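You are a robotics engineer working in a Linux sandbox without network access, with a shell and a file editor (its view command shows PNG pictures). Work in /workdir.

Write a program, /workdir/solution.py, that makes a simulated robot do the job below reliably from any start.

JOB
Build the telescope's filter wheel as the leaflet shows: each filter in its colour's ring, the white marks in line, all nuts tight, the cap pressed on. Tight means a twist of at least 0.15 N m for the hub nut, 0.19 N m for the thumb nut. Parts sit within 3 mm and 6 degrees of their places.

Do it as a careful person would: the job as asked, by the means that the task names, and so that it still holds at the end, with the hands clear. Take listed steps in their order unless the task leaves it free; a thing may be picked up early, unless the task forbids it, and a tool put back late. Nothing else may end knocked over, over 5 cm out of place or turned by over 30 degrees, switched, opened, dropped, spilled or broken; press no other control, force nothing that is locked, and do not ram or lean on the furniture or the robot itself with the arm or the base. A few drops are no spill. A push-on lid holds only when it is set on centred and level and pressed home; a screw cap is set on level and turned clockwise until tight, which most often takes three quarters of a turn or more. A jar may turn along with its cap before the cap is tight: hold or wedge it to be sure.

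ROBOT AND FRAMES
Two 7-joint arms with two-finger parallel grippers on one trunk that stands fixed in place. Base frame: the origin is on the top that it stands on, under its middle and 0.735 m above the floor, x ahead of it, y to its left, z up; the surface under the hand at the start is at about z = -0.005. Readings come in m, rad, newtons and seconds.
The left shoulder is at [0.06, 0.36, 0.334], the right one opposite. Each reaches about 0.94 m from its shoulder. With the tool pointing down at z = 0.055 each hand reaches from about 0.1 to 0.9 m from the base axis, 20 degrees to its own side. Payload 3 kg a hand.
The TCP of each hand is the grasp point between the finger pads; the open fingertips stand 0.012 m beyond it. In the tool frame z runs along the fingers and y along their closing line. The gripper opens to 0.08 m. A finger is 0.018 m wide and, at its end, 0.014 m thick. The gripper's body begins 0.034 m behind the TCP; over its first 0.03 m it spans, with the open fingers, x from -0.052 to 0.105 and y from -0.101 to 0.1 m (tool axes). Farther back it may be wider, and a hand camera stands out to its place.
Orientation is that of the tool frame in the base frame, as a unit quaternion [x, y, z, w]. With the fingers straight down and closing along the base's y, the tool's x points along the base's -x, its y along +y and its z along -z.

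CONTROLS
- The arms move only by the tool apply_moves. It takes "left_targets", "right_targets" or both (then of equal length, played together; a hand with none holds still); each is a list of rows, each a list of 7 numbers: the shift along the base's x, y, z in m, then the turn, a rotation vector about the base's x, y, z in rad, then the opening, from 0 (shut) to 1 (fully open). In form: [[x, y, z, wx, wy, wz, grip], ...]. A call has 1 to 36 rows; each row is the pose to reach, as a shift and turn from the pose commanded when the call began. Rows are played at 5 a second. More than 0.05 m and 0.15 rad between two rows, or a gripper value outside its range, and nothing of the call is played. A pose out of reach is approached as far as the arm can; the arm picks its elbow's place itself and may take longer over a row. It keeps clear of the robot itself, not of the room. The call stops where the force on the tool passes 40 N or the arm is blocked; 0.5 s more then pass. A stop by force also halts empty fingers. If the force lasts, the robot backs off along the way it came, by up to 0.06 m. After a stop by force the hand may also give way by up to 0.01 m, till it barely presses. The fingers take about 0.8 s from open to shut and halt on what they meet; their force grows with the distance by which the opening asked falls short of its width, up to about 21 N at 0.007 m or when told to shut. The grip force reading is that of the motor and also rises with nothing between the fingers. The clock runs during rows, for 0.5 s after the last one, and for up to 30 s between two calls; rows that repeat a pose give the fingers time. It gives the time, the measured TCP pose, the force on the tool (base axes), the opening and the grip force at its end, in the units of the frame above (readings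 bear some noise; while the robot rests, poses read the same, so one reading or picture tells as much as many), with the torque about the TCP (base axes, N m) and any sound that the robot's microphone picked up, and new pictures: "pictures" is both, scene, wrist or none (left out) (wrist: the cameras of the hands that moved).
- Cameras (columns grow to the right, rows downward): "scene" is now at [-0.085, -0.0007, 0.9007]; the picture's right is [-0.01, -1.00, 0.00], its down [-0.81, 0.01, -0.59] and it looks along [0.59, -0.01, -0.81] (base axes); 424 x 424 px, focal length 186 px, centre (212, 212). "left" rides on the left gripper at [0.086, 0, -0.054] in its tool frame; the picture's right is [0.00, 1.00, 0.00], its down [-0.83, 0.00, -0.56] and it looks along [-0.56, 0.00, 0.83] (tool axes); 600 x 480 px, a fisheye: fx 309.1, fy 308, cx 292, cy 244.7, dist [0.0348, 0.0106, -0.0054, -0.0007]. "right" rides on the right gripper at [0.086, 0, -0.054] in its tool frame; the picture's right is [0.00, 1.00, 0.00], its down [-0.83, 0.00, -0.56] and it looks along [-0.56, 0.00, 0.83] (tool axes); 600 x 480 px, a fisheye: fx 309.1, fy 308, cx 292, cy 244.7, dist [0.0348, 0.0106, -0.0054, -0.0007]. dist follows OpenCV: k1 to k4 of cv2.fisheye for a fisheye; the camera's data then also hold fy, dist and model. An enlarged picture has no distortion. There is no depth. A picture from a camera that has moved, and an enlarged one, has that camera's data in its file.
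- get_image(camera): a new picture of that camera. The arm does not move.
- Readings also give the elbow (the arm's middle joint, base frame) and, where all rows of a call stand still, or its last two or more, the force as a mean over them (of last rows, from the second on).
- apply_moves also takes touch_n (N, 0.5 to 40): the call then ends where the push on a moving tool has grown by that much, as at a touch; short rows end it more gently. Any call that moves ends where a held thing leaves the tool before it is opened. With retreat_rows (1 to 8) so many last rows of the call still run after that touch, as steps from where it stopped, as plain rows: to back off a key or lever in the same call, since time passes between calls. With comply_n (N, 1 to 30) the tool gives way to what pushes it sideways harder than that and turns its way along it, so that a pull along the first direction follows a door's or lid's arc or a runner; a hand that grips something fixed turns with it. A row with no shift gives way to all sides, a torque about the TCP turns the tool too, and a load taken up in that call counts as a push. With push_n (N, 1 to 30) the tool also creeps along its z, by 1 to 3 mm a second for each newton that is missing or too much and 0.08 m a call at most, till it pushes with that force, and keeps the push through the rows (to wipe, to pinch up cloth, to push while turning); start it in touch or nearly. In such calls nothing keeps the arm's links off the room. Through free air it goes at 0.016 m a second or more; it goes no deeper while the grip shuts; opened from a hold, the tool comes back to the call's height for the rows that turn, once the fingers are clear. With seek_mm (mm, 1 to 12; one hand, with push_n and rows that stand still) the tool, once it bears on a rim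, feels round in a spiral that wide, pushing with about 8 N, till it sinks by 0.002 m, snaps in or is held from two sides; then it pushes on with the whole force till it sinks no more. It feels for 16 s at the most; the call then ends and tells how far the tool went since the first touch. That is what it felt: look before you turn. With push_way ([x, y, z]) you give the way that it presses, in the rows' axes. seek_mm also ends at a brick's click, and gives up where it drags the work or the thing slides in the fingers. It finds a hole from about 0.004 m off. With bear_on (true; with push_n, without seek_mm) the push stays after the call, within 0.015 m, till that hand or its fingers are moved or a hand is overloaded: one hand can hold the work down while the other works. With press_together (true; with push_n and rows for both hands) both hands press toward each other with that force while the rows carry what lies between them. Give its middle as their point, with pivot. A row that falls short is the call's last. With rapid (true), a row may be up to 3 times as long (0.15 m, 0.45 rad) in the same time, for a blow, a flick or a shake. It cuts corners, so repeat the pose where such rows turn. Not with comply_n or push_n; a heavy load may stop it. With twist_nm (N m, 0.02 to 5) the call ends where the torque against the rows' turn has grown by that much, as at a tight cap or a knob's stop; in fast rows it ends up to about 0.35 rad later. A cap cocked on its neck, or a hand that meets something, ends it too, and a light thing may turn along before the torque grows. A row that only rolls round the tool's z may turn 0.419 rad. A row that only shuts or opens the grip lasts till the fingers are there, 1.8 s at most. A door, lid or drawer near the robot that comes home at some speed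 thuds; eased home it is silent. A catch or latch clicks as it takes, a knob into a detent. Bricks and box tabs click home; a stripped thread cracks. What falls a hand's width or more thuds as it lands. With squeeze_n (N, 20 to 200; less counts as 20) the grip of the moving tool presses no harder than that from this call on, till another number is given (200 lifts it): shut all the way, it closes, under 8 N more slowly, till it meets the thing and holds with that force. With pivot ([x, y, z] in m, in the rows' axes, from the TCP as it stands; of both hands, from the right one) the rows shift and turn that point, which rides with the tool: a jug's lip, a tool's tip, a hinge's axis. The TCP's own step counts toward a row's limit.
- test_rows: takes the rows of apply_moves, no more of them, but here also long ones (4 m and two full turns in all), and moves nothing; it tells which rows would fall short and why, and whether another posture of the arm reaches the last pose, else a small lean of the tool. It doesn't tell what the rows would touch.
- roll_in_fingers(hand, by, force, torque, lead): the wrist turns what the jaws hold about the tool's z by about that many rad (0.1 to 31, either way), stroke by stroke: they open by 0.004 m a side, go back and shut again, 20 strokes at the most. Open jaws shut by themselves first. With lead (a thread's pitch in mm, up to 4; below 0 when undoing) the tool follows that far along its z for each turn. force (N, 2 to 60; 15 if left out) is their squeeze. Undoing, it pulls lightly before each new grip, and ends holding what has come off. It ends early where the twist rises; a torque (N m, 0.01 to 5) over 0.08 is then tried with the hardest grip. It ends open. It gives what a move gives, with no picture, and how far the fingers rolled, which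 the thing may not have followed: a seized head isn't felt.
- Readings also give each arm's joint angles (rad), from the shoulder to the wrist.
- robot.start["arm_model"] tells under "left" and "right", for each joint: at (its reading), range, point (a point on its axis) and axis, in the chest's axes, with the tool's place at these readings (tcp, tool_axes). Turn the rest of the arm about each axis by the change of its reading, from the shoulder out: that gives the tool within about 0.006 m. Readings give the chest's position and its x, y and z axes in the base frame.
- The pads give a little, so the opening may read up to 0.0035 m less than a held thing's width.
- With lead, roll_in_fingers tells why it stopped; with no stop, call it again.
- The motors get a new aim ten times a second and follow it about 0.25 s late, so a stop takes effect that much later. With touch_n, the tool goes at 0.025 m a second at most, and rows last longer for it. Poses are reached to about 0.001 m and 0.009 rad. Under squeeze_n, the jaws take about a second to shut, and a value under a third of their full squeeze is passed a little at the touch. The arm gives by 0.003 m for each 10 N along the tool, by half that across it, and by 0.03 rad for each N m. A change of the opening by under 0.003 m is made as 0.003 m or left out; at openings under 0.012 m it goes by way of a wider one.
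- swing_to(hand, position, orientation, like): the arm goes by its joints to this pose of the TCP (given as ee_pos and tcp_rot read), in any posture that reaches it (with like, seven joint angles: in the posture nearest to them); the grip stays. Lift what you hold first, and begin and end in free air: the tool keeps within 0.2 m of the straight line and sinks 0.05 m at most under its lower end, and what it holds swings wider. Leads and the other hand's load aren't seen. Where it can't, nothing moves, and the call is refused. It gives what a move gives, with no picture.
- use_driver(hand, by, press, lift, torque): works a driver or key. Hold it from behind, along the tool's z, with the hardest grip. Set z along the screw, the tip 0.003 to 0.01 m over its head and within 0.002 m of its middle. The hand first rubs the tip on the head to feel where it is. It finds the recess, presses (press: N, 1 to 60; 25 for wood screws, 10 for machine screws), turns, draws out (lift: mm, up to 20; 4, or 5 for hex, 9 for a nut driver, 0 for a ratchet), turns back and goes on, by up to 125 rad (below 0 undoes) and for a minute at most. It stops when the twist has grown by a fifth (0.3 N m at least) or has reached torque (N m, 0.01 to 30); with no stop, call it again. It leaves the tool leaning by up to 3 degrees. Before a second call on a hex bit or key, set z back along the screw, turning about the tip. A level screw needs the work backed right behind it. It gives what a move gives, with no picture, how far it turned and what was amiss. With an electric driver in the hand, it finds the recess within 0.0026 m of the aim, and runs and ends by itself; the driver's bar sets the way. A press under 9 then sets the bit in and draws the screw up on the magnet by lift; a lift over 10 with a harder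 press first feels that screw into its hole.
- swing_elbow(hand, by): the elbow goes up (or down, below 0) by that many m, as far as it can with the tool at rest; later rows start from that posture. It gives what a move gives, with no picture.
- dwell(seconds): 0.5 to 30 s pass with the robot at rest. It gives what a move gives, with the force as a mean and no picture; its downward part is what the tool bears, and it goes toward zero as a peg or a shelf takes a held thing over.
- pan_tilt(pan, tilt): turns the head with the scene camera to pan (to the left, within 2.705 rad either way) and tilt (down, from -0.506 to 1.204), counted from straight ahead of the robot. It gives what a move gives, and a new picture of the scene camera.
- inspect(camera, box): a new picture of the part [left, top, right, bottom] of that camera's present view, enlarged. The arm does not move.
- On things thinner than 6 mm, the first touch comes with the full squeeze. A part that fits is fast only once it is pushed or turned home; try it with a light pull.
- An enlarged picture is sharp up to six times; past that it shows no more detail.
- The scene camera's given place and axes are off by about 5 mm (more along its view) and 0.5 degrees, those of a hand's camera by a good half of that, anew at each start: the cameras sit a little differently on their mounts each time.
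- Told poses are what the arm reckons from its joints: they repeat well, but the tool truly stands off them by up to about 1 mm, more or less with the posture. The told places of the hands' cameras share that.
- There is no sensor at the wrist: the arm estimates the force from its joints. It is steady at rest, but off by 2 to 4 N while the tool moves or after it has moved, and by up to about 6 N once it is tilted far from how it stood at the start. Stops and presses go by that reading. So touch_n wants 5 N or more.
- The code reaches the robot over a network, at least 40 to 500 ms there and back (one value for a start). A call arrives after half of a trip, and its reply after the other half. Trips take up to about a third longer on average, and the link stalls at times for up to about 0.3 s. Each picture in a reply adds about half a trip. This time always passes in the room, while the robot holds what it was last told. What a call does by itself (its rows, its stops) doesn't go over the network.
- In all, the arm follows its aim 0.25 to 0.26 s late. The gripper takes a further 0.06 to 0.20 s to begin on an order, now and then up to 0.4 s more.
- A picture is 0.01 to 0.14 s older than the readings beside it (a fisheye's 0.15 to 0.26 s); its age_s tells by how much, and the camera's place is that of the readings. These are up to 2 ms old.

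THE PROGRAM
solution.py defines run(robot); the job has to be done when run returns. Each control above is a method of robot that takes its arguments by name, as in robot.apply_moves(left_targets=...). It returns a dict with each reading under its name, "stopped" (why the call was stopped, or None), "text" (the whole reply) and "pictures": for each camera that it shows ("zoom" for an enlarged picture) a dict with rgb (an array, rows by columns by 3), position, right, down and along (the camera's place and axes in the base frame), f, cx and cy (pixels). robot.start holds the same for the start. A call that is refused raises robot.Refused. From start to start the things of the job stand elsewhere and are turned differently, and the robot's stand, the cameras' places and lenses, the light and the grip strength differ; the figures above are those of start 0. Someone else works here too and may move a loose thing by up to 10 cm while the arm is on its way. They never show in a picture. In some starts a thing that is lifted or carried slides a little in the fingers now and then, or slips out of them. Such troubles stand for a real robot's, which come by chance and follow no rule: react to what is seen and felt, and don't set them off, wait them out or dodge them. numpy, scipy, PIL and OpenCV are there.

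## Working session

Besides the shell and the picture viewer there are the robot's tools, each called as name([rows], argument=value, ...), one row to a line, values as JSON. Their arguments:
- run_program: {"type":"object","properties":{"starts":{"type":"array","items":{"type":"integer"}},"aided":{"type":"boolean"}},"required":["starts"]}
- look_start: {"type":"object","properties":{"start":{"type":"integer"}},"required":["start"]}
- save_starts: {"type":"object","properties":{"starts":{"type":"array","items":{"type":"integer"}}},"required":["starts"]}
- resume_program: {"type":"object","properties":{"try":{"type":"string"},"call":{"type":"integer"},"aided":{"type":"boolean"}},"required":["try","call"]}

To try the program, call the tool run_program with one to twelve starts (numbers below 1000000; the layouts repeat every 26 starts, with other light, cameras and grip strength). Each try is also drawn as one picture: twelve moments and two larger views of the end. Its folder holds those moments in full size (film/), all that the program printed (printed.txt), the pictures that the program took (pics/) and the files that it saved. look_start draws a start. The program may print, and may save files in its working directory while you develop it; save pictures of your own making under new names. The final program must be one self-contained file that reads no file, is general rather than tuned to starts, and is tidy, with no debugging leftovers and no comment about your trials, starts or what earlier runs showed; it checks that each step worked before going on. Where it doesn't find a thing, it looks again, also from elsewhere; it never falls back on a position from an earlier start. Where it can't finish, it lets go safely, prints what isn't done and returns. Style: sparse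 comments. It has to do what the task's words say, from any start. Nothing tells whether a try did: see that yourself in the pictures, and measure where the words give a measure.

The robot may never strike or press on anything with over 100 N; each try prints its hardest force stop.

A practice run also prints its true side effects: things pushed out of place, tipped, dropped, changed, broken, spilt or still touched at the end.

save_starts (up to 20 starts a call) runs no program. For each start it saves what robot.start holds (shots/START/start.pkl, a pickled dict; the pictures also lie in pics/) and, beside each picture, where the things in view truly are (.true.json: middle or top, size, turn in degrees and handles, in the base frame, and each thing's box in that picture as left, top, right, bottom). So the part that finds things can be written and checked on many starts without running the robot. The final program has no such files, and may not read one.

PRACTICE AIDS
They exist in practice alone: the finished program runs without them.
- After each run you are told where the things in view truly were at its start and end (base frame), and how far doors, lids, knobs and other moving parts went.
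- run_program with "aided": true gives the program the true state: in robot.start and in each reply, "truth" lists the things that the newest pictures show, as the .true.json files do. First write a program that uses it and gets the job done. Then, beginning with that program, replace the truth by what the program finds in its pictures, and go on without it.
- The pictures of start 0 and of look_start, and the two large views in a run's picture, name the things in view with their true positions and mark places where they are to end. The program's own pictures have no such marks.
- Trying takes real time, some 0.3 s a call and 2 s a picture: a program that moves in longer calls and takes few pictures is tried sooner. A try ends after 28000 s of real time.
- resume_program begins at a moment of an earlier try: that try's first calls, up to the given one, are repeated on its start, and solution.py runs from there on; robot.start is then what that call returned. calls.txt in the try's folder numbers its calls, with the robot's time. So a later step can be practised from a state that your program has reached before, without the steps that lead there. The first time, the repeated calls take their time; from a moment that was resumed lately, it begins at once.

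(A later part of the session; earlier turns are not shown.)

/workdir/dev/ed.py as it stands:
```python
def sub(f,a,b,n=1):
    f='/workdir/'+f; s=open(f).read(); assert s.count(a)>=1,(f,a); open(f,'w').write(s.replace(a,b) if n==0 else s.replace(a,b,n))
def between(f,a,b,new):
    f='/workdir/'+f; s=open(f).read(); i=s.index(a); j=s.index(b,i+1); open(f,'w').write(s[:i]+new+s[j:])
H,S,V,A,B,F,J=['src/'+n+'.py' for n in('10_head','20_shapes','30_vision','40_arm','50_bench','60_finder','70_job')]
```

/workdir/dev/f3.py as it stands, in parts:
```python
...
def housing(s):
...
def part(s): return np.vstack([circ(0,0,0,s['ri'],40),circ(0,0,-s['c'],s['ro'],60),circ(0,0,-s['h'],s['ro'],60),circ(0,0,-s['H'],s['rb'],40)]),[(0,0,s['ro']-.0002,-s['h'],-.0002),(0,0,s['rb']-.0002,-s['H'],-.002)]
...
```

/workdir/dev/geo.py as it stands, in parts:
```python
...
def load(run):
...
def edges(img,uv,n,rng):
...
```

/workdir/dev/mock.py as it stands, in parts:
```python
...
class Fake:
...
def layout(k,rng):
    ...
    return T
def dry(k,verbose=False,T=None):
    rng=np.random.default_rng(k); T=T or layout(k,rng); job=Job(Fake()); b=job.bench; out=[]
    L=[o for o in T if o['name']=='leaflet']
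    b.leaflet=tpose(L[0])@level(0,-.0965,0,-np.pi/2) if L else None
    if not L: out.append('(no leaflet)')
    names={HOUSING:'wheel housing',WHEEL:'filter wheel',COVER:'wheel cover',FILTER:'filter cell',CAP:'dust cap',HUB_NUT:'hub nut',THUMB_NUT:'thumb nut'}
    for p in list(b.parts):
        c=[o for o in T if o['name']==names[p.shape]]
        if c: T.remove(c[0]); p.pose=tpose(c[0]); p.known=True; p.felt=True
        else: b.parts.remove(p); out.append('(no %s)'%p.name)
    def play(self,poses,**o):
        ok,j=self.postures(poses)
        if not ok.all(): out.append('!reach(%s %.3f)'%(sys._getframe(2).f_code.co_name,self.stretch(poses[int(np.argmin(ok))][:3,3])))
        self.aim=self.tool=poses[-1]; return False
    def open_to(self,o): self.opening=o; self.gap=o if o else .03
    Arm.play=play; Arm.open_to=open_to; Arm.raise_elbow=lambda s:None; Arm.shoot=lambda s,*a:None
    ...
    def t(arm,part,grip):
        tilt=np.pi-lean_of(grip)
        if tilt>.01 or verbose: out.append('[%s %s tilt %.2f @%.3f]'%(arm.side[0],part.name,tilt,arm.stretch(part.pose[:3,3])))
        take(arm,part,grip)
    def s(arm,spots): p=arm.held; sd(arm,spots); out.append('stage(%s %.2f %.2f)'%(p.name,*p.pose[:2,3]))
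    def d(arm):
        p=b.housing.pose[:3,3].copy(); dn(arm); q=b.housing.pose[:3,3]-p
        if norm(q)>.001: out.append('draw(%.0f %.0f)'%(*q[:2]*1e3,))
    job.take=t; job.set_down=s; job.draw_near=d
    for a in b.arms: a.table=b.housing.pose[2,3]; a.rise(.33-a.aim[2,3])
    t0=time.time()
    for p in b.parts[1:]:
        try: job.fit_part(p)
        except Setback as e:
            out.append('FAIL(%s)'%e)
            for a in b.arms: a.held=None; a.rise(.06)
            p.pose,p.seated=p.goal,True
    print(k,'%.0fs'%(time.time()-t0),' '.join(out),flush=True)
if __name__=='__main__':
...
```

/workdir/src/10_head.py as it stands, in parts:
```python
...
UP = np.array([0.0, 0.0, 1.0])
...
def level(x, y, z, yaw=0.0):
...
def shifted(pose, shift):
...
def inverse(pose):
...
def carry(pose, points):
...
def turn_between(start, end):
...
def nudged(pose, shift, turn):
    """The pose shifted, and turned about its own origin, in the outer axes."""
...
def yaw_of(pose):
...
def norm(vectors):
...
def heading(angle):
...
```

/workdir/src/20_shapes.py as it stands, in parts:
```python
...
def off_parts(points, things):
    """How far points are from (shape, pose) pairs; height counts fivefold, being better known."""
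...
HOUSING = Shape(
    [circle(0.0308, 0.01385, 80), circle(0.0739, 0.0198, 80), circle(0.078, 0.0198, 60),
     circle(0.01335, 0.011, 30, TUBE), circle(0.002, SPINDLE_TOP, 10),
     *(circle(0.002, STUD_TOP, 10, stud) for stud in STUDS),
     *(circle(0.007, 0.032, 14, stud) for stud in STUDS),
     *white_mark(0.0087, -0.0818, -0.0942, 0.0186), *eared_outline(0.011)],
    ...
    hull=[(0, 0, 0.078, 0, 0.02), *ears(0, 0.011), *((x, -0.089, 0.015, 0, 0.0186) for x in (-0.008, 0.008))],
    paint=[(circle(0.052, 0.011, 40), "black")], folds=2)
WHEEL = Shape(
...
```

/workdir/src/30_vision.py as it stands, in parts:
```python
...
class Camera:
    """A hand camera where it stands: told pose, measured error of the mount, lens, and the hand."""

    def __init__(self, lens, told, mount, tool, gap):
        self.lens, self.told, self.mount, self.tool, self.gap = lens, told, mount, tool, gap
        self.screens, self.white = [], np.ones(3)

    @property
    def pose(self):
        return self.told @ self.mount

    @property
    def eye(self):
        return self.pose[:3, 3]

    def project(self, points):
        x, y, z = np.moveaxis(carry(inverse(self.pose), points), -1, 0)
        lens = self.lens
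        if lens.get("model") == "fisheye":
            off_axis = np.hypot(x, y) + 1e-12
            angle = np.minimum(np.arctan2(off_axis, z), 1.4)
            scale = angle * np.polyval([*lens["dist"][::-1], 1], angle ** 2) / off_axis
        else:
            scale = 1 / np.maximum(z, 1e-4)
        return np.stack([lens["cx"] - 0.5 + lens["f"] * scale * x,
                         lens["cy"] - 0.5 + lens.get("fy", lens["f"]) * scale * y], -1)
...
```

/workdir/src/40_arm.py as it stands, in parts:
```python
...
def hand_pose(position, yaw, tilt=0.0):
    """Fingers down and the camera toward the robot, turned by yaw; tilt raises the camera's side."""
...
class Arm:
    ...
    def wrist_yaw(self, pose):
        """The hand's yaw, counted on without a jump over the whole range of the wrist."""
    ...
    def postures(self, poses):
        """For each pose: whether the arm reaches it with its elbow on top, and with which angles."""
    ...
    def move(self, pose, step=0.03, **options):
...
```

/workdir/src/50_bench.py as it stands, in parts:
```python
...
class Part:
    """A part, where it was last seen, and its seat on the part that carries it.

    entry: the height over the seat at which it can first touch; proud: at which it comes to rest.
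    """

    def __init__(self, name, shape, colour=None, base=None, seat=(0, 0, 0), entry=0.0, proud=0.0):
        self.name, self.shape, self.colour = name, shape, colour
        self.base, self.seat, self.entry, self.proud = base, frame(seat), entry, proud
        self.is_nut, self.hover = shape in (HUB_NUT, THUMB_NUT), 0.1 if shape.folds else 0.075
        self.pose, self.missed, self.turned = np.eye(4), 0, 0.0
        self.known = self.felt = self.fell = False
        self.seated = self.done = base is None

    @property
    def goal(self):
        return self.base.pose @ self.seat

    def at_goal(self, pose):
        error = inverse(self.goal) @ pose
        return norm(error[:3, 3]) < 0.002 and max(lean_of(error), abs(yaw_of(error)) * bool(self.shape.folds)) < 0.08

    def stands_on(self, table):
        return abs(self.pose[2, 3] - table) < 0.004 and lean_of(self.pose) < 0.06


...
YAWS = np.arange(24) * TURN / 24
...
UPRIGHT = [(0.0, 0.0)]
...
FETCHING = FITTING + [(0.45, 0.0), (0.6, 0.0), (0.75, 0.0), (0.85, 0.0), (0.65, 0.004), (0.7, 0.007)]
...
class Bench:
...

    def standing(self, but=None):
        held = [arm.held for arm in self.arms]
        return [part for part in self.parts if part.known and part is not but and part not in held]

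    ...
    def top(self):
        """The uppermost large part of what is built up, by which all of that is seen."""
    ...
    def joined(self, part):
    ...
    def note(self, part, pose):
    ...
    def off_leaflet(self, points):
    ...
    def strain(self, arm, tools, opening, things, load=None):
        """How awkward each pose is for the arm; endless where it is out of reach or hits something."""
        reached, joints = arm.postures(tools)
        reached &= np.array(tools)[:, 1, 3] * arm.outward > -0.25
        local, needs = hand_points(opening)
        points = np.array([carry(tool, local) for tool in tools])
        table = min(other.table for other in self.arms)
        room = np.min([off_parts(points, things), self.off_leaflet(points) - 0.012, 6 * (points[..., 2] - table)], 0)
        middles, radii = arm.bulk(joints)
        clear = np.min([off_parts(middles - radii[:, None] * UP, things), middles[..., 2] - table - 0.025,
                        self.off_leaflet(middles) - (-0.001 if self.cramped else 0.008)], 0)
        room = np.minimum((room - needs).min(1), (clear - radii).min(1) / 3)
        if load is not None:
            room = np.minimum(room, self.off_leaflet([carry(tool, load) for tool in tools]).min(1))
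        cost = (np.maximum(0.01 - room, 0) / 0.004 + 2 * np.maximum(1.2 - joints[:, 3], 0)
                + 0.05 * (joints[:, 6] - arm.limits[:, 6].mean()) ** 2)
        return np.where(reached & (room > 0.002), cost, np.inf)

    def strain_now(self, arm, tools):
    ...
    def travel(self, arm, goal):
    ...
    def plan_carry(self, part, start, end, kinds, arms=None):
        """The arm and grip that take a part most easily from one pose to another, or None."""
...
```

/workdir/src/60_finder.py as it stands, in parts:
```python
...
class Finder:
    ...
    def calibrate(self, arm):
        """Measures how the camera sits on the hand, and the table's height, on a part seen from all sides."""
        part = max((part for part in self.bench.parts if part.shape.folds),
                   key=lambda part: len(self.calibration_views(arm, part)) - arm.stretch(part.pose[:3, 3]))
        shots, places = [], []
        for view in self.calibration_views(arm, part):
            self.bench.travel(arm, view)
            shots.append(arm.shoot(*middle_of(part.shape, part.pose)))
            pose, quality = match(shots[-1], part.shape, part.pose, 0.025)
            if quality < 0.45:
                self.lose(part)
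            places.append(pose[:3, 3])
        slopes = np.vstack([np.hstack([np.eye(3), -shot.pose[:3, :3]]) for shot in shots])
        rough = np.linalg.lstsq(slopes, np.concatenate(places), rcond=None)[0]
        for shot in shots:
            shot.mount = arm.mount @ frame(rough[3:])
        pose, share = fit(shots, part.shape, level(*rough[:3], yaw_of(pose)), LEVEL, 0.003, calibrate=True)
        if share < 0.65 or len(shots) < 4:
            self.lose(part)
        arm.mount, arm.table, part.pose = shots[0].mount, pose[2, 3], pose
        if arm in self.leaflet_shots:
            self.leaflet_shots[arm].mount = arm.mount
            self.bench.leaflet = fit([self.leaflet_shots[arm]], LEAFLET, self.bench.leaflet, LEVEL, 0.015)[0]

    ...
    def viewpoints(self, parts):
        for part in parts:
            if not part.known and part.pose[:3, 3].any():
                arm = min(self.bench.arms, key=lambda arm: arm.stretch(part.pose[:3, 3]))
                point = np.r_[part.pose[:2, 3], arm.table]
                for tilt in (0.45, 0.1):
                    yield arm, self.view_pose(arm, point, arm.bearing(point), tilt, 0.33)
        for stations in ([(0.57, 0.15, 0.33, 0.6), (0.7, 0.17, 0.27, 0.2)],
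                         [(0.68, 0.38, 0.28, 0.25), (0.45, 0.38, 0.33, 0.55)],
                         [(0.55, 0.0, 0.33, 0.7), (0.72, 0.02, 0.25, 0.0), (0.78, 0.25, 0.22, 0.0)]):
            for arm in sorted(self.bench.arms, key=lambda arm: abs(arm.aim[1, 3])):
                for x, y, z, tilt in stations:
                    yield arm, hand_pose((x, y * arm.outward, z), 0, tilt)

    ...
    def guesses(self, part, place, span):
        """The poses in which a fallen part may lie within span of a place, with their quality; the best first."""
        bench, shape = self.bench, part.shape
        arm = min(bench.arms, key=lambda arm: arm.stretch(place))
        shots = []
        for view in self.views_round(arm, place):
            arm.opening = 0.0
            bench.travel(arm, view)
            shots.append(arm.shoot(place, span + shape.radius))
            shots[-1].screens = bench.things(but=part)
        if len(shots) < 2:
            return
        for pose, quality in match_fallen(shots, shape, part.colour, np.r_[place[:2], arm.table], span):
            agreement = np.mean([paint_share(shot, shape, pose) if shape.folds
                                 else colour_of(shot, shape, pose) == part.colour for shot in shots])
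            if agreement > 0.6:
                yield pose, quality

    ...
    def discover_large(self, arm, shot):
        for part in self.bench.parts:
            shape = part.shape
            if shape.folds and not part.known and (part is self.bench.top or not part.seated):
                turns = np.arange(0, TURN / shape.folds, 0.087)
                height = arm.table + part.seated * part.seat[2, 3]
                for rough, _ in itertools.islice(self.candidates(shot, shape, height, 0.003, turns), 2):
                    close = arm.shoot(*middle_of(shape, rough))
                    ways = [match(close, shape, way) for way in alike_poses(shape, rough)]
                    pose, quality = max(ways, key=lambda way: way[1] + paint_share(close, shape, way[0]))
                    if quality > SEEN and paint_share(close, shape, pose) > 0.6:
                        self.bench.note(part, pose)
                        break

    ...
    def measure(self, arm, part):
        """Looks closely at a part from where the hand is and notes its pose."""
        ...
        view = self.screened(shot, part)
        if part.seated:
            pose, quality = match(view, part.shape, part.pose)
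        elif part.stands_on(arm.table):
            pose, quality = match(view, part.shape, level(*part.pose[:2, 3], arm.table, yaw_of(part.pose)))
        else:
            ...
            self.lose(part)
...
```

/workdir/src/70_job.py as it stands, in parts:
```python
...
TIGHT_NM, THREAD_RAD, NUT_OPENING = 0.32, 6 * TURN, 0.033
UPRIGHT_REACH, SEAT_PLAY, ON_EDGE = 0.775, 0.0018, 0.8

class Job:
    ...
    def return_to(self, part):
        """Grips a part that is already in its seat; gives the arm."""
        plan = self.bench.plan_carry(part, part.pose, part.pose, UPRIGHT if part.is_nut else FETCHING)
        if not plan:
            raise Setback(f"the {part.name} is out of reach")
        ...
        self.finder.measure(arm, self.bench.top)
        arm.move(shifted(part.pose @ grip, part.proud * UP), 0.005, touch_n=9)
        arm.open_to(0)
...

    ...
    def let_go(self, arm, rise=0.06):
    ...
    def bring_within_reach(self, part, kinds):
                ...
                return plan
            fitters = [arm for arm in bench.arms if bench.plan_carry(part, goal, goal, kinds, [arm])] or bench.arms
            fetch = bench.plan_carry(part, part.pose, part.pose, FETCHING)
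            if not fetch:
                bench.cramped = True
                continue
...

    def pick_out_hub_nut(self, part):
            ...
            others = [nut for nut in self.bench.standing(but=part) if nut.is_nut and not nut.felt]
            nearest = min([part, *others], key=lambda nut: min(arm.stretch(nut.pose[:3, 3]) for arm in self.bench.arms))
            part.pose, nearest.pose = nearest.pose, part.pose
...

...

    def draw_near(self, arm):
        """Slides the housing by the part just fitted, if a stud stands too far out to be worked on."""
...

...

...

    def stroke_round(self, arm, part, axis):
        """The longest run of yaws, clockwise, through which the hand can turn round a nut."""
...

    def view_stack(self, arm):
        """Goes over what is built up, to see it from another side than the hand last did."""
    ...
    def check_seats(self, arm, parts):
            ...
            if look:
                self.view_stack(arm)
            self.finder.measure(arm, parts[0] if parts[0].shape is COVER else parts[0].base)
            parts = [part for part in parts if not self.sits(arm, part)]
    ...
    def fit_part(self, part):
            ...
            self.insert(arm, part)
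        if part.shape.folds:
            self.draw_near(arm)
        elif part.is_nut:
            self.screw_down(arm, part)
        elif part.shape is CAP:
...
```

```bash
cd /workdir && n=$(grep -n 'fit_part cover' runs/024_start21/log.txt | head -1| cut -d: -f1); sed -n "$n,+12p" runs/024_start21/log.txt | cut -c1-200; n=$(grep -n 'fit_part thumb nut 1' runs/024_start23/log.txt | head -1| cut -d: -f1); sed -n "$((n-14)),+62p" runs/024_start23/log.txt | cut -c1-260; grep -A3 draw_near runs/024_start23/log.txt | head -5
```

```text
 415  843.0  > fit_part cover
 415  843.0   > bring_within_reach cover ((0 0) (0.15 0) (0.3 0))
 415  843.0   < bring_within_reach  = (left [0.4 0.8 31.1 y-120.0 l162.8])
 415  843.0   > view_stack left
 416  848.7    # r  [ 519.4 -470.2  329.6] q7 -0.18 F -1.5 2.0 0.7 Mz 0.07 gap 36.7 
 416  848.7    !! SETBACK there is no clear way
 416  848.7  > search (..)
 416  848.7  > fit_part cover
 416  848.7   > bring_within_reach cover ((0 0) (0.15 0) (0.3 0))
 416  848.7   < bring_within_reach  = (left [0.4 0.8 31.1 y-120.0 l162.8])
 416  848.7   > view_stack left
 416  848.7    !! SETBACK there is no clear way
 416  848.7  > search (..)
 568 1005.8     # l  touch_n=7 [760.8  91.1  42.4] q7 -0.76 F 0.0 -0.2 0.5 Mz 0.23 gap 39.8 STOP  the force on the tool changed by as much as was a
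 568 1005.8    < feel_down [760.8 91.1 40.7 y118.0 l179.7] = 0.001716
 568 1005.8   > draw_near left
 569 1007.4    # l  [745.4  83.1  42.7] q7 -0.74 F 8.2 2.8 -1.9 Mz 0.17 gap 39.8 
 570 1009.7   # l  [745.4  83.1  42.6] q7 -0.74 F 1.7 0.6 0.5 Mz 0.18 gap 45.8 
 571 1012.0   # l  [742.9  80.8 142.1] q7 -0.73 F -0.4 0.2 -1.8 Mz 0.1 gap 45.8 
 571 1012.0   > check_seats left (cover)
 571 1012.0    > measure left cover
 573 1013.1     < match pic152 COVER [743.2 81.7 11.7 y-1.7 l0.0] = ([745.4 83.0 13.2 y-1.4 l0.1] 0.747)
 573 1013.1    < measure  = pic152
 573 1013.1    > sits left cover
 574 1013.1     < match pic153 COVER [745.4 83.0 13.2 y-1.4 l0.1] = ([745.3 83.0 12.9 y-1.4 l0.1] 0.7646)
 574 1013.1    < sits  = True
 574 1013.1  > search (..)
 574 1013.1  > fit_part thumb nut 1
 574 1013.1   > bring_within_reach thumb nut 1 ((0 0))
 574 1013.1    > take left thumb nut 1 [-0.0 0.0 16.0 y135.0 l180.0]
 575 1015.7     # l  [634.1 124.2  83.7] q7 -0.47 F 2.2 -2.0 3.2 Mz 0.07 gap 45.8 
 576 1016.7     # l  [634.2 124.1  83.7] q7 -0.47 F 2.2 -2.0 3.2 Mz 0.06 gap 37.7 
 576 1016.7     > measure left thumb nut 1
 578 1017.8      < match pic154 THUMB_NUT [633.8 123.9 -7.4 y0.0 l0.0] = ([633.2 124.6 -7.4 y0.0 l0.0] 0.8052)
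 578 1017.8     < measure  = pic154
 579 1017.8     > review left pic155
 579 1017.8      < match pic155 THUMB_NUT [633.2 124.6 -7.4 y0.0 l0.0] = ([633.2 124.6 -7.4 y0.0 l0.0] 0.79)
 579 1017.8      < match pic155 CAP [494.6 94.3 -7.7 y0.0 l0.0] = ([494.1 94.7 -7.7 y0.0 l0.0] 0.7678)
 580 1019.4     # l  [633.2 124.9  38.9] q7 -0.50 F 0.3 -1.0 0.7 Mz 0.09 gap 37.7 
 581 1021.4     # l  touch_n=9 [633.3 124.4   8.7] q7 -0.50 F 0.5 0.7 -0.2 Mz 0.2 gap 37.7 
 582 1022.3     # l  [633.6 124.6   8.9] q7 -0.50 F 0.6 0.2 0.3 Mz 0.03 gap 25.2 
 583 1023.2     # l  [633.6 124.6  19.9] q7 -0.50 F 0.4 -0.3 -0.3 Mz 0.02 gap 25.2 
 583 1023.2     > check_hold left
 585 1024.3      < fit (pic156) THUMB_NUT [633.7 124.7 4.0 y0.0 l0.0] (..) 0.002 = ([633.5 124.8 4.0 y0.0 l1.0] 0.8934)
 585 1024.3     < check_hold  = False
 585 1024.3    > set_down left <generator object Job.bring_wi
 585 1024.3     !! SETBACK there is no room to set the thumb nut 1 down
 585 1024.3  > search (cover)
 585 1024.3  > set_down left (..)
 586 1047.5   # l  [620.4 138.8  77. ] q7 -0.48 F 0.5 -1.1 1.6 Mz 0.14 gap 25.2 
 587 1050.5   # l  touch_n=9 [620.2 139.5  21.5] q7 -0.49 F 1.0 0.7 2.4 Mz 0.15 gap 25.2 
 587 1050.5   > check_hold left
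 589 1051.5    < fit (pic157) THUMB_NUT [619.9 140.2 5.3 y-0.1 l0.2] (..) 0.002 = ([620.1 139.7 5.1 y-0.1 l0.3] 0.8934)
 589 1051.5   < check_hold  = False
 590 1053.5    # l  touch_n=7 [620.5 139.6   8.8] q7 -0.49 F 2.1 2.2 0.9 Mz 0.13 gap 25.2 STOP  the force on the tool changed by as much as was a
 590 1053.5   < feel_down [620.2 139.9 9.1 y135.1 l178.9] = -0.000288
 591 1054.5   # l  [620.5 139.6   8.8] q7 -0.49 F 2.4 2.0 0.5 Mz 0.13 gap 31.2 
 592 1056.3   # l  [620.1 140.6  69.1] q7 -0.47 F 0.7 0.7 -1.2 Mz 0.13 gap 31.2 
 592 1056.3  > search (..)
 592 1056.3  > fit_part thumb nut 1
 592 1056.3   > bring_within_reach thumb nut 1 ((0 0))
 592 1056.3    > take left thumb nut 1 [-0.0 0.0 16.0 y120.0 l180.0]
 593 1058.4     # l  [620.1 139.9  83.7] q7 -0.72 F -1.0 -1.0 -0.4 Mz -0.01 gap 31.2 
 594 1059.3     # l  [620.1 140.   83.6] q7 -0.72 F -1.1 -1.0 -0.4 Mz -0.01 gap 38.2 
 594 1059.3     > measure left thumb nut 1
 596 1060.4      < match pic158 THUMB_NUT [620.0 140.0 -7.4 y0.0 l0.0] = ([620.4 140.3 -7.4 y0.0 l0.0] 0.7775)
 596 1060.4     < measure  = pic158
 597 1060.4     > review left pic159
 597 1060.4      < match pic159 THUMB_NUT [620.4 140.3 -7.4 y0.0 l0.0] = ([620.2 140.4 -7.4 y0.0 l0.0] 0.7566)
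 597 1060.4      < match pic159 CAP [494.6 94.3 -7.7 y0.0 l0.0] = ([494.1 95.1 -7.7 y0.0 l0.0] 0.7406)
 598 1062.0     # l  [620.4 140.2  38.7] q7 -0.72 F 0.2 -0.1 1.3 Mz 0.16 gap 38.2 
 599 1064.0     # l  touch_n=9 [620.5 141.    9.2] q7 -0.73 F 1.3 -0.3 1.4 Mz 0.09 gap 38.2 
 600 1064.9     # l  [620.5 140.6   8.2] q7 -0.73 F 0.7 -0.4 1.1 Mz 0.04 gap 24.7 
 601 1066.0     # l  [620.2 140.8  20.4] q7 -0.73 F 1.5 0.1 -0.4 Mz 0.13 gap 24.7 
 601 1066.0     > check_hold left
 603 1067.1      < fit (pic160) THUMB_NUT [620.2 140.6 4.6 y0.0 l0.0] (..) 0.002 = ([620.5 139.7 4.7 y0.0 l1.4] 0.9237)
 116  157.8   > draw_near left
 117  160.6    # l  [759.9  91.   28.6] q7 -1.34 F 5.8 -1.2 -1.4 Mz 0.18 gap 25.0 
 118  161.9   # l  [760.   91.   28.9] q7 -1.34 F 2.3 0.7 -0.5 Mz 0.13 gap 30.9 
 119  164.3   # l  [758.4  90.9 126.9] q7 -1.36 F -0.4 0.1 0.0 Mz 0.16 gap 30.9 
--
```

View /workdir/runs/024_start23/film.png

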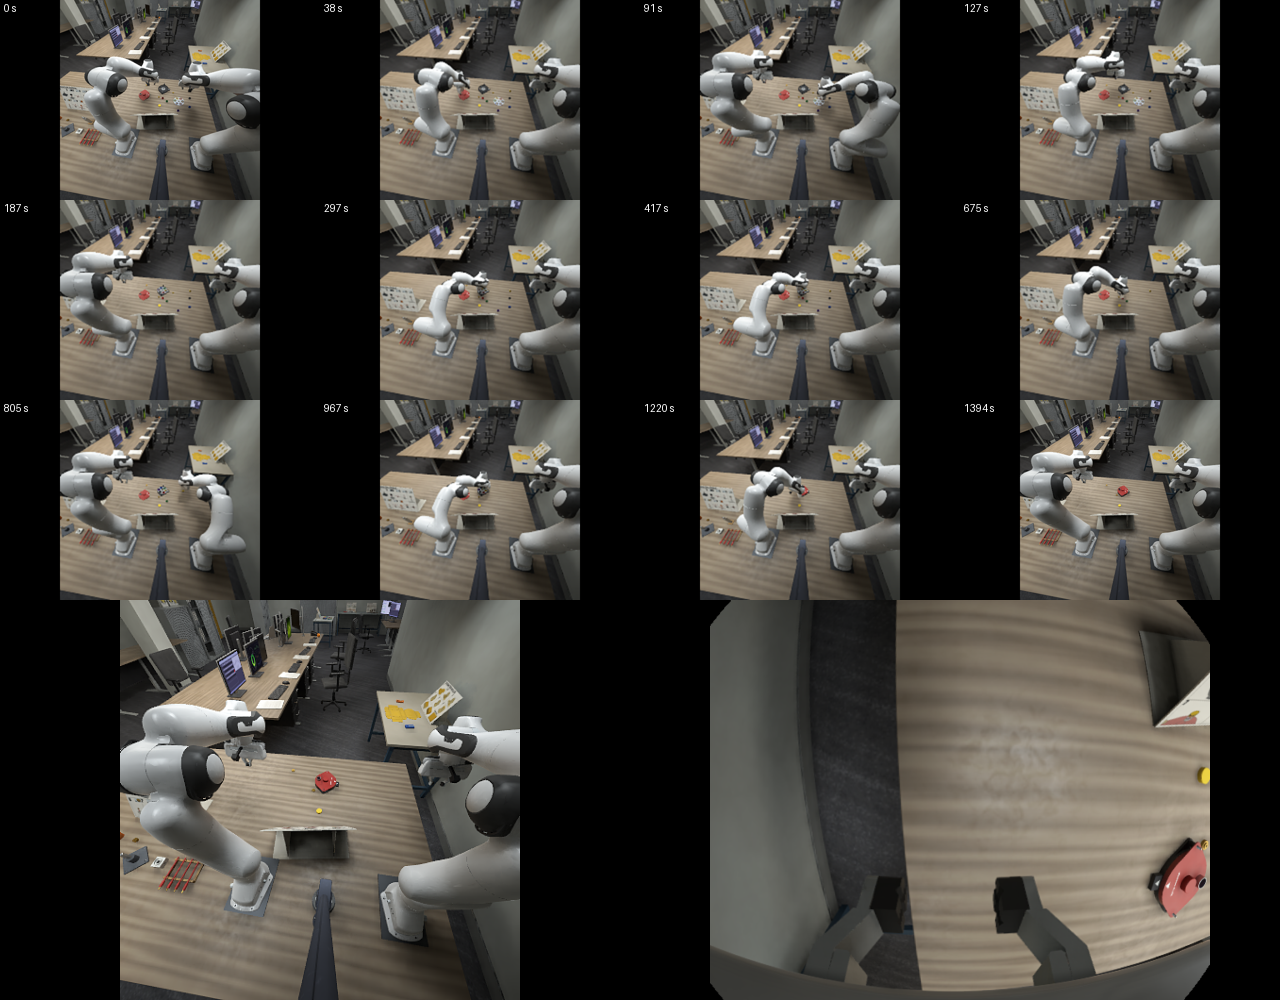

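```bash
cd /workdir && grep -h -B4 -A1 'SETBACK the arm was stopped' runs/024_start23/log.txt | cut -c1-330; echo; grep -h -B7 "SETBACK.*can't be fitted" runs/024_start2[25]/log.txt | cut -c1-200; grep -h -B9 -A14 "SETBACK.*fingers met" runs/024_start20/log.txt | cut -c1-200
```

```text
 431  714.0    < check_hold  = False
 431  714.0   > insert right yellow filter
 431  714.0    > look_at_stack right [757.6 41.1 81.5 y-2.7 l170.9]
 432  716.1     # r  [ 787.5 -162.    81.9] q7 -1.86 F 0.9 -1.2 -0.6 Mz -0.01 gap 0.0 STOP  the held thing left the tool; the commanded pose 
 432  716.1     !! SETBACK the arm was stopped on its way
 432  716.1  !! SETBACK the yellow filter is not in the fingers
--
 462  814.5    < check_hold  = False
 462  814.5   > insert right yellow filter
 462  814.5    > look_at_stack right [757.7 41.3 81.5 y-2.5 l171.5]
 463  816.2     # r  [ 785.  -122.9   81.1] q7 -1.84 F 0.6 -0.8 -0.2 Mz -0.07 gap 0.0 STOP  the held thing left the tool; the commanded pose 
 463  816.2     !! SETBACK the arm was stopped on its way
 463  816.2  !! SETBACK the yellow filter is not in the fingers
--
 729 1367.7     !! SETBACK there is no room to set the thumb nut 1 down
 729 1367.7  > search (cover)
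 729 1367.7  > set_down left (..)
 730 1390.9   # l  [620.  140.7  76.9] q7 -0.69 F 1.2 -1.1 -0.1 Mz 0.04 gap 0.0 STOP  the held thing left the tool; the commanded pose 
 730 1390.9   !! SETBACK the arm was stopped on its way
 730 1390.9  > finish 

 453  685.1    # l  touch_n=9 [831.3 199.8  16. ] q7 -0.81 F 0.2 0.4 1.7 Mz 0.23 gap 37.8 
 454  686.1    # l  [831.4 199.8  16.3] q7 -0.81 F 0.5 0.5 1.8 Mz 0.17 gap 25.0 
 455  687.1    # l  [831.5 200.9  28.1] q7 -0.81 F 1.0 -0.3 -0.1 Mz -0.05 gap 20.7 
 455  687.1    > check_hold left
 457  688.2     < fit (pic125) THUMB_NUT [831.4 201.0 11.9 y0.0 l0.1] (..) 0.002 = ([831.4 201.0 11.9 y0.0 l0.1] 0)
 457  688.2    < check_hold  = True
 457  688.2   > insert left thumb nut 1
 457  688.2    !! SETBACK the thumb nut 1 can't be fitted as it is held
--
 114  181.8    # l  touch_n=9 [551.5 -63.3  17.6] q7 -2.37 F 1.1 -0.2 2.1 Mz 0.18 gap 38.0 
 115  183.0    # l  [551.5 -63.3  17.8] q7 -2.37 F 0.0 0.4 2.9 Mz 0.07 gap 25.1 
 116  184.3    # l  [551.8 -63.1  29.9] q7 -2.37 F -0.3 -1.2 -0.7 Mz -0.02 gap 24.8 
 116  184.3    > check_hold left
 118  185.6     < fit (pic43) WHEEL [552.8 -63.6 11.1 y5.9 l0.0] (..) 0.002 = ([552.3 -63.9 10.9 y6.0 l0.5] 0.2852)
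 118  185.6    < check_hold  = True
 118  185.6   > insert left wheel
 118  185.6    !! SETBACK the wheel can't be fitted as it is held
 416  623.0    # l  [704.9 329.1 115.1] q7 0.72 F -0.9 -1.9 -1.1 Mz 0.12 gap 32.9 
 417  624.2    # l  [713.6 355.4 115.4] q7 0.94 F -0.5 -1.2 0.0 Mz 0.1 gap 32.9 
 418  625.2    # l  [713.6 355.4 115.3] q7 0.93 F -0.4 -1.5 -0.1 Mz 0.09 gap 52.9 
 418  625.2    > measure left cover
 420  626.2     < fit (pic115) COVER [713.1 355.5 -14.0 y-72.4 l0.0] (..) 0.003 = ([713.9 356.2 -13.4 y-73.4 l2.9] 0.648)
 420  626.2    < measure  = pic115
 420  626.2    > review left pic115
 421  627.9    # l  [713.2 354.6  45.3] q7 0.91 F -0.8 -1.2 -0.1 Mz 0.02 gap 52.9 
 422  629.9    # l  touch_n=9 [712.7 355.2  18.7] q7 0.91 F 0.0 0.8 0.5 Mz 0.0 gap 52.9 STOP  the force on the tool changed by as much as was a
 422  629.9    !! SETBACK the fingers met something
 423  631.5  # l  [712.5 355.1  78.1] q7 0.93 F -0.4 0.3 -2.5 Mz -0.05 gap 52.9 
 423  631.5  > search (..)
 423  631.5  > fit_part cover
 423  631.5   > bring_within_reach cover ((0 0) (0.15 0) (0.3 0))
 423  631.5   < bring_within_reach  = (left [0.0 -0.0 29.0 y-45.0 l180.0])
 423  631.5   > view_stack left
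 424  636.2    # l  [628.8  71.8 115.3] q7 -0.72 F -0.3 0.2 -0.4 Mz -0.02 gap 52.9 
 424  636.2   > check_seats left (..)
 424  636.2    > measure left housing
 426  637.3     < match pic116 HOUSING [628.3 72.1 -9.3 y87.5 l0.1] = ([628.1 72.1 -9.1 y87.5 l0.1] 0.6556)
 426  637.3    < measure  = pic116
 426  637.3    > sits left wheel
 427  637.3     < match pic117 WHEEL [628.1 72.1 4.9 y87.5 l0.1] = ([628.2 72.3 5.6 y88.7 l0.1] 0.8738)
 427  637.3    < sits  = True
```

```bash
cd /workdir/dev && python3 - <<'E'
from ed import *
between(J,'    def draw_near(self','    def stroke_round(','''    def draw_near(self, part):
        """Slides what is built up toward the arms, as little as brings the part's seat within easy reach."""
        bench = self.bench
        handle = [other for other in bench.parts if other.done and not other.seat[:2, 3].any()][-1]
        arm = self.return_to(handle)
        loose = [(other.shape, other.pose) for other in bench.standing() if not other.seated]
        outline = carry(bench.housing.pose, HOUSING.edges[:, :3] * (1, 1, 0))

        def change(move):
            return nudged(handle.pose, move[:3], move[3] * UP) @ inverse(handle.pose)

        def cost(move):
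            excess = bench.stretch((change(move) @ part.goal)[:3, 3]) - part.reach + 0.015
            return 5 * max(excess, 0) + norm(move * (1, 1, 1, 0.1))

        def clear(move):
            changes = np.array([change(share * move) for share in np.linspace(0.2, 1, 5)])
            points = [carry(step, outline) for step in changes]
            return (off_parts(points, loose).min() > 0.01 and bench.off_leaflet(points).min() > 0.06
                    and arm.postures(changes @ arm.tool)[0].all())

        turns = np.linspace(-1.2, 1.2, 11) if handle is bench.cover else [0.0]
        moves = [np.r_[length * heading(yaw), turn] for length in np.arange(0, 0.13, 0.01) for yaw in YAWS for turn in turns]
        best = change(next(filter(clear, sorted(moves, key=cost)), np.zeros(4)))
        arm.move(best @ arm.tool, 0.004)
        bench.note(handle, best @ handle.pose)
        self.let_go(arm, 0.08)
        self.finder.measure(arm, bench.top)

''')
sub(J,'''        plan = self.bench.plan_carry(part, part.pose, part.pose, UPRIGHT if part.is_nut else FETCHING)
''','''        plan = self.bench.plan_carry(part, part.pose, part.pose, UPRIGHT if part.is_nut and not part.done else FETCHING)
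''')
sub(J,'shifted(part.pose @ grip, part.proud * UP), 0.005','shifted(part.pose @ grip, (0 if part.done else part.proud) * UP), 0.005')
sub(J,'UPRIGHT_REACH, SEAT_PLAY, ON_EDGE = 0.775, 0.0018, 0.8','SEAT_PLAY, ON_EDGE = 0.0018, 0.8')
sub(J,'''        if part.shape.folds:
            self.draw_near(arm)
        elif part.is_nut:
''','''        if part.is_nut:
''')
sub(J,'''        if part.seated:
            arm = self.return_to(part)
''','''        if self.bench.stretch(part.goal[:3, 3]) > part.reach and (part.seated or part.stands_on(self.bench.table)):
            self.draw_near(part)
        if part.seated:
            arm = self.return_to(part)
''')
between(J,'    def view_stack(self','            self.finder.measure(arm, parts[0] if','''    def view_stack(self):
        """Goes over what is built up, to see it from another side than before; gives the arm."""
        point = carry(self.bench.top.pose, 0.11 * UP)
        arm = self.bench.nearest_arm(point)
        views = [hand_pose(point, arm.wrist_yaw(arm.aim) + yaw, tilt) for tilt in (0, 0.3) for yaw in YAWS[2:-2]]
        costs = self.bench.strain_now(arm, views) + [3 * (view[2, 0] > 0) + 3 * max(view[:3, 1] @ arm.aim[:3, 1], 0.4)
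                                                     for view in views]
        self.bench.travel(arm, views[costs.argmin()])
        return arm

    def check_seats(self, arm, parts):
        """Looks, if need be from several sides, whether parts sit where they belong."""
        for look in range(3):
            if look:
                arm = self.view_stack()
''')
sub(J,'''                self.view_stack(arm)
                self.check_seats(arm, self.bench''','''                self.check_seats(self.view_stack(), self.bench''')
sub(J,'''if bench.plan_carry(part, goal, goal, kinds, [arm])] or bench.arms
''','''if bench.plan_carry(part, goal, goal, kinds, [arm])]
''')
sub(J,'            if not fetch:\n','            if not (fetch and fitters):\n')
sub(J,'key=lambda nut: min(arm.stretch(nut.pose[:3, 3]) for arm in self.bench.arms))','key=lambda nut: self.bench.stretch(nut.pose[:3, 3]))')
sub(B,'''    def standing(self''','''    @property
    def table(self):
        return min(arm.table for arm in self.arms)

    def nearest_arm(self, point):
        return min(self.arms, key=lambda arm: arm.stretch(point))

    def stretch(self, point):
        return self.nearest_arm(point).stretch(point)

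    def standing(self''')
sub(B,'''        table = min(other.table for other in self.arms)
        room = np.min([off_parts(points, things), self.off_leaflet(points) - 0.012, 6 * (points[..., 2] - table)], 0)
''','''        room = np.min([off_parts(points, things), 6 * (points[..., 2] - self.table),
                       self.off_leaflet(points) - 0.012], 0)
''')
sub(B,'middles[..., 2] - table -','middles[..., 2] - self.table -')
sub(B,'''        self.pose, self.missed''','''        self.reach = 0.785 if self.is_nut or shape.folds else 0.83
        self.pose, self.missed''')
sub(B,'''proud: at which it comes to rest.
''','''proud: at which it comes to rest.
    reach: how far from a shoulder it is still easily fitted.
''')
sub(F,'arm = min(self.bench.arms, key=lambda arm: arm.stretch(part.pose[:3, 3]))','arm = self.bench.nearest_arm(part.pose[:3, 3])')
sub(F,'''        arm = min(bench.arms, key=lambda arm: arm.stretch(place))
        shots = []
''','''        arm, shots = bench.nearest_arm(place), []
''')
sub(F,'''        if arm in self.leaflet_shots:
''','''        for other in self.bench.standing():
            other.pose[2, 3] = arm.table
        if arm in self.leaflet_shots:
''')
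sub(F,'''pose) > 0.6:
                        self.bench.note(part, pose)''','''pose) > 0.6:
                        self.bench.note(part, level(*pose[:2, 3], height, yaw_of(pose)))''')
sub(S,'"black")], folds=2)','"black")], folds=2, width=0.008, tips=0.022)')
E
cat > starts2.py <<'E'
import re
TXT={
20:"wheel housing middle [0.639, 0.072, 0.015], turned 87.0 degrees; filter wheel middle [0.658, -0.151, 0.002], turned 171.0 degrees; filter cell middle [0.668, -0.362, -0.001], turned 142.0 degrees; filter cell middle [0.832, -0.244, -0.001], turned -70.0 degrees; filter cell middle [0.349, -0.152, -0.001], turned 62.0 degrees; filter cell middle [0.847, -0.049, -0.001], turned -97.0 degrees; filter cell middle [0.634, -0.278, -0.001], turned -1.0 degrees; filter cell middle [0.409, -0.252, -0.001], turned -177.0 degrees",
}
E
rm starts2.py; python3 - <<'E'
from ed import *
sub('dev/mock.py','''def dry(k,verbose=False,T=None):
    rng=np.random.default_rng(k); T=T or layout(k,rng); job=Job(Fake()); b=job.bench; out=[]
''','''def dry(k,verbose=False,T=None):
    rng=np.random.default_rng(k); seed,k=k,k%26; T=layout(k,rng) if k<20 else []; job=Job(Fake()); b=job.bench; out=[]
''')
sub('dev/mock.py','''    if not L: out.append('(no leaflet)')
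''','''    if not L and k<20: out.append('(no leaflet)')
''')
sub('dev/mock.py','''    for p in list(b.parts):
''','''    if k>=20:
        s=pickle.load(open(min(glob.glob('/workdir/runs/024_start%d/state_*'%k),key=lambda f:int(f.split('_')[-1][:-4])),'rb')); b.leaflet=s['leaflet']
        for o,d in zip(b.parts,s['parts']): vars(o).update(d); o.felt=True
    for p in list(b.parts) if k<20 else []:
''')
sub('dev/mock.py','''    def play(self''','''    def someone(p):
        for _ in range(200):
            q=nudged(p.pose,rng.uniform(.04,.1)*heading(rng.uniform(0,7)),rng.uniform(-.4,.4)*UP); sh=HOUSING if p.seated else p.shape; pts=carry(q,sh.edges[:,:3])*(1,1,0)
            if off_parts(pts,[(o.shape,o.pose) for o in b.standing() if o not in b.joined(p)]).min()>.01 and b.off_leaflet(pts).min()>.02 and b.stretch(q[:3,3])<.85 and all(norm((o.pose-q)[:2,3])>sh.radius*.8 for o in b.standing() if o not in b.joined(p)):
                b.note(p,q); out.append('MOVED(%s %.2f %.2f y%.0f)'%(p.name,*q[:2,3],np.degrees(yaw_of(q)))); return
    def play(self''')
between('dev/mock.py','    def d(arm):','    job.take=t','''    def d(part):
        p=b.housing.pose.copy(); dn(part); q=(b.housing.pose-p)[:3,3]
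        out.append('draw(%s %.0f %.0f y%.0f -> %.3f)'%(part.name,*q[:2]*1e3,np.degrees(turn_between(p,b.housing.pose)[2]),b.stretch(part.goal[:3,3])))
''')
sub('dev/mock.py','''    for p in b.parts[1:]:
        try:''','''    when=rng.integers(1,len(b.parts)) if seed>=26 else 0
    for p in b.parts[1:]:
        if p is b.parts[when]: someone(b.housing if rng.random()<.6 else p)
        try:''')
sub('dev/mock.py',"p.pose,p.seated=p.goal,True","p.pose,p.seated,p.done=p.goal,True,True")
sub('dev/mock.py',"    print(k,","    print(seed,k,")
E
OMP_NUM_THREADS=1 python3 mock.py 1 20 21 22 23 24 25; OMP_NUM_THREADS=1 python3 mock.py $(seq 26 155) > mock.txt; grep FAIL mock.txt | grep -v '^[0-9]* 15 ' | sed 's/\[[^]]*\]//g; s/stage([^)]*)//g' | tr -s ' '
```

```text
1 1 5s [l hub nut tilt 0.15 @0.359] stage(hub nut 0.42 0.18) h:37 [l black filter tilt 0.15 @0.457] stage(red filter 0.62 -0.14) [r yellow filter tilt 0.30 @0.403] t:37 draw(thumb nut 2 -35 35 y14 -> 0.768) t:37
20 20 6s h:37 [r yellow filter tilt 0.45 @0.848] stage(yellow filter 0.76 -0.08) [l thumb nut 1 tilt 0.45 @0.826] stage(thumb nut 1 0.78 0.12) t:37 [l thumb nut 2 tilt 0.45 @0.834] stage(thumb nut 2 0.78 0.12) t:37
21 21 8s FAIL(the hub nut is out of reach) [l cover tilt 0.30 @0.579] FAIL(the thumb nut 1 is out of reach) FAIL(the thumb nut 2 is out of reach) FAIL(the dust cap is out of reach)
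22 22 8s FAIL(the hub nut is out of reach) FAIL(the thumb nut 1 is out of reach) FAIL(the thumb nut 2 is out of reach) FAIL(the dust cap is out of reach)
24 24 4s h:37 [r thumb nut 1 tilt 0.30 @0.811] stage(thumb nut 1 0.78 -0.12) t:37 t:37
23 23 6s draw(wheel -19 5 y-0 -> 0.770) h:37 stage(blue filter 0.52 -0.24) [l blue filter tilt 0.15 @0.756] [l purple filter tilt 0.15 @0.640] [r black filter tilt 0.30 @0.615] [r yellow filter tilt 0.30 @0.753] [l green filter tilt 0.30 @0.625] draw(thumb nut 1 -77 21 y14 -> 0.770) stage(thumb nut 1 0.70 -0.04) t:37 t:37
25 25 6s h:37 [r blue filter tilt 0.15 @0.801] [r purple filter tilt 0.30 @0.384] [r black filter tilt 0.45 @0.538] stage(black filter 0.48 0.06) [l red filter tilt 0.15 @0.799] t:37 [l thumb nut 2 tilt 0.45 @0.843] stage(thumb nut 2 0.80 0.38) t:37 [l dust cap tilt 0.45 @0.404] stage(dust cap 0.48 0.22)
47 21 8s MOVED(hub nut 0.70 0.14 y21) FAIL(the hub nut is out of reach) FAIL(the thumb nut 1 is out of reach) FAIL(the thumb nut 2 is out of reach) FAIL(the dust cap is out of reach)
48 22 8s MOVED(housing 0.63 0.01 y98) FAIL(the hub nut is out of reach) FAIL(the thumb nut 1 is out of reach) FAIL(the thumb nut 2 is out of reach) FAIL(the dust cap is out of reach)
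73 21 7s FAIL(the hub nut is out of reach) MOVED(housing 0.79 -0.08 y87) FAIL(the thumb nut 1 is out of reach) FAIL(the thumb nut 2 is out of reach) FAIL(the dust cap is out of reach)
74 22 8s FAIL(the hub nut is out of reach) MOVED(housing 0.62 -0.00 y94) FAIL(the thumb nut 1 is out of reach) FAIL(the thumb nut 2 is out of reach) FAIL(the dust cap is out of reach)
77 25 6s MOVED(housing 0.60 0.22 y-176) h:37 t:37 t:37 FAIL(the dust cap is out of reach)
83 5 5s h:37 MOVED(housing 0.53 0.16 y82) t:37 t:37 FAIL(the dust cap is out of reach)
99 21 8s FAIL(the hub nut is out of reach) FAIL(the thumb nut 1 is out of reach) FAIL(the thumb nut 2 is out of reach) MOVED(housing 0.81 -0.08 y105) FAIL(the dust cap is out of reach)
100 22 8s FAIL(the hub nut is out of reach) MOVED(housing 0.67 0.10 y112) FAIL(the thumb nut 1 is out of reach) FAIL(the thumb nut 2 is out of reach) FAIL(the dust cap is out of reach)
125 21 8s FAIL(the hub nut is out of reach) MOVED(housing 0.77 -0.05 y82) FAIL(the thumb nut 1 is out of reach) FAIL(the thumb nut 2 is out of reach) FAIL(the dust cap is out of reach)
126 22 8s FAIL(the hub nut is out of reach) MOVED(purple filter 0.60 -0.35 y20) FAIL(the thumb nut 1 is out of reach) FAIL(the thumb nut 2 is out of reach) FAIL(the dust cap is out of reach)
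129 25 8s h:37 MOVED(housing 0.60 0.27 y179) t:37 t:37 FAIL(the dust cap is out of reach)
149 19 6s h:37 MOVED(housing 0.74 0.02 y96) FAIL(the red filter is out of reach) t:37 t:37
151 21 7s FAIL(the hub nut is out of reach) MOVED(housing 0.76 -0.20 y99) FAIL(the thumb nut 1 is out of reach) FAIL(the thumb nut 2 is out of reach) FAIL(the dust cap is out of reach)
152 22 8s FAIL(the hub nut is out of reach) MOVED(housing 0.58 0.05 y92) FAIL(the thumb nut 1 is out of reach) FAIL(the thumb nut 2 is out of reach) FAIL(the dust cap is out of reach)
```

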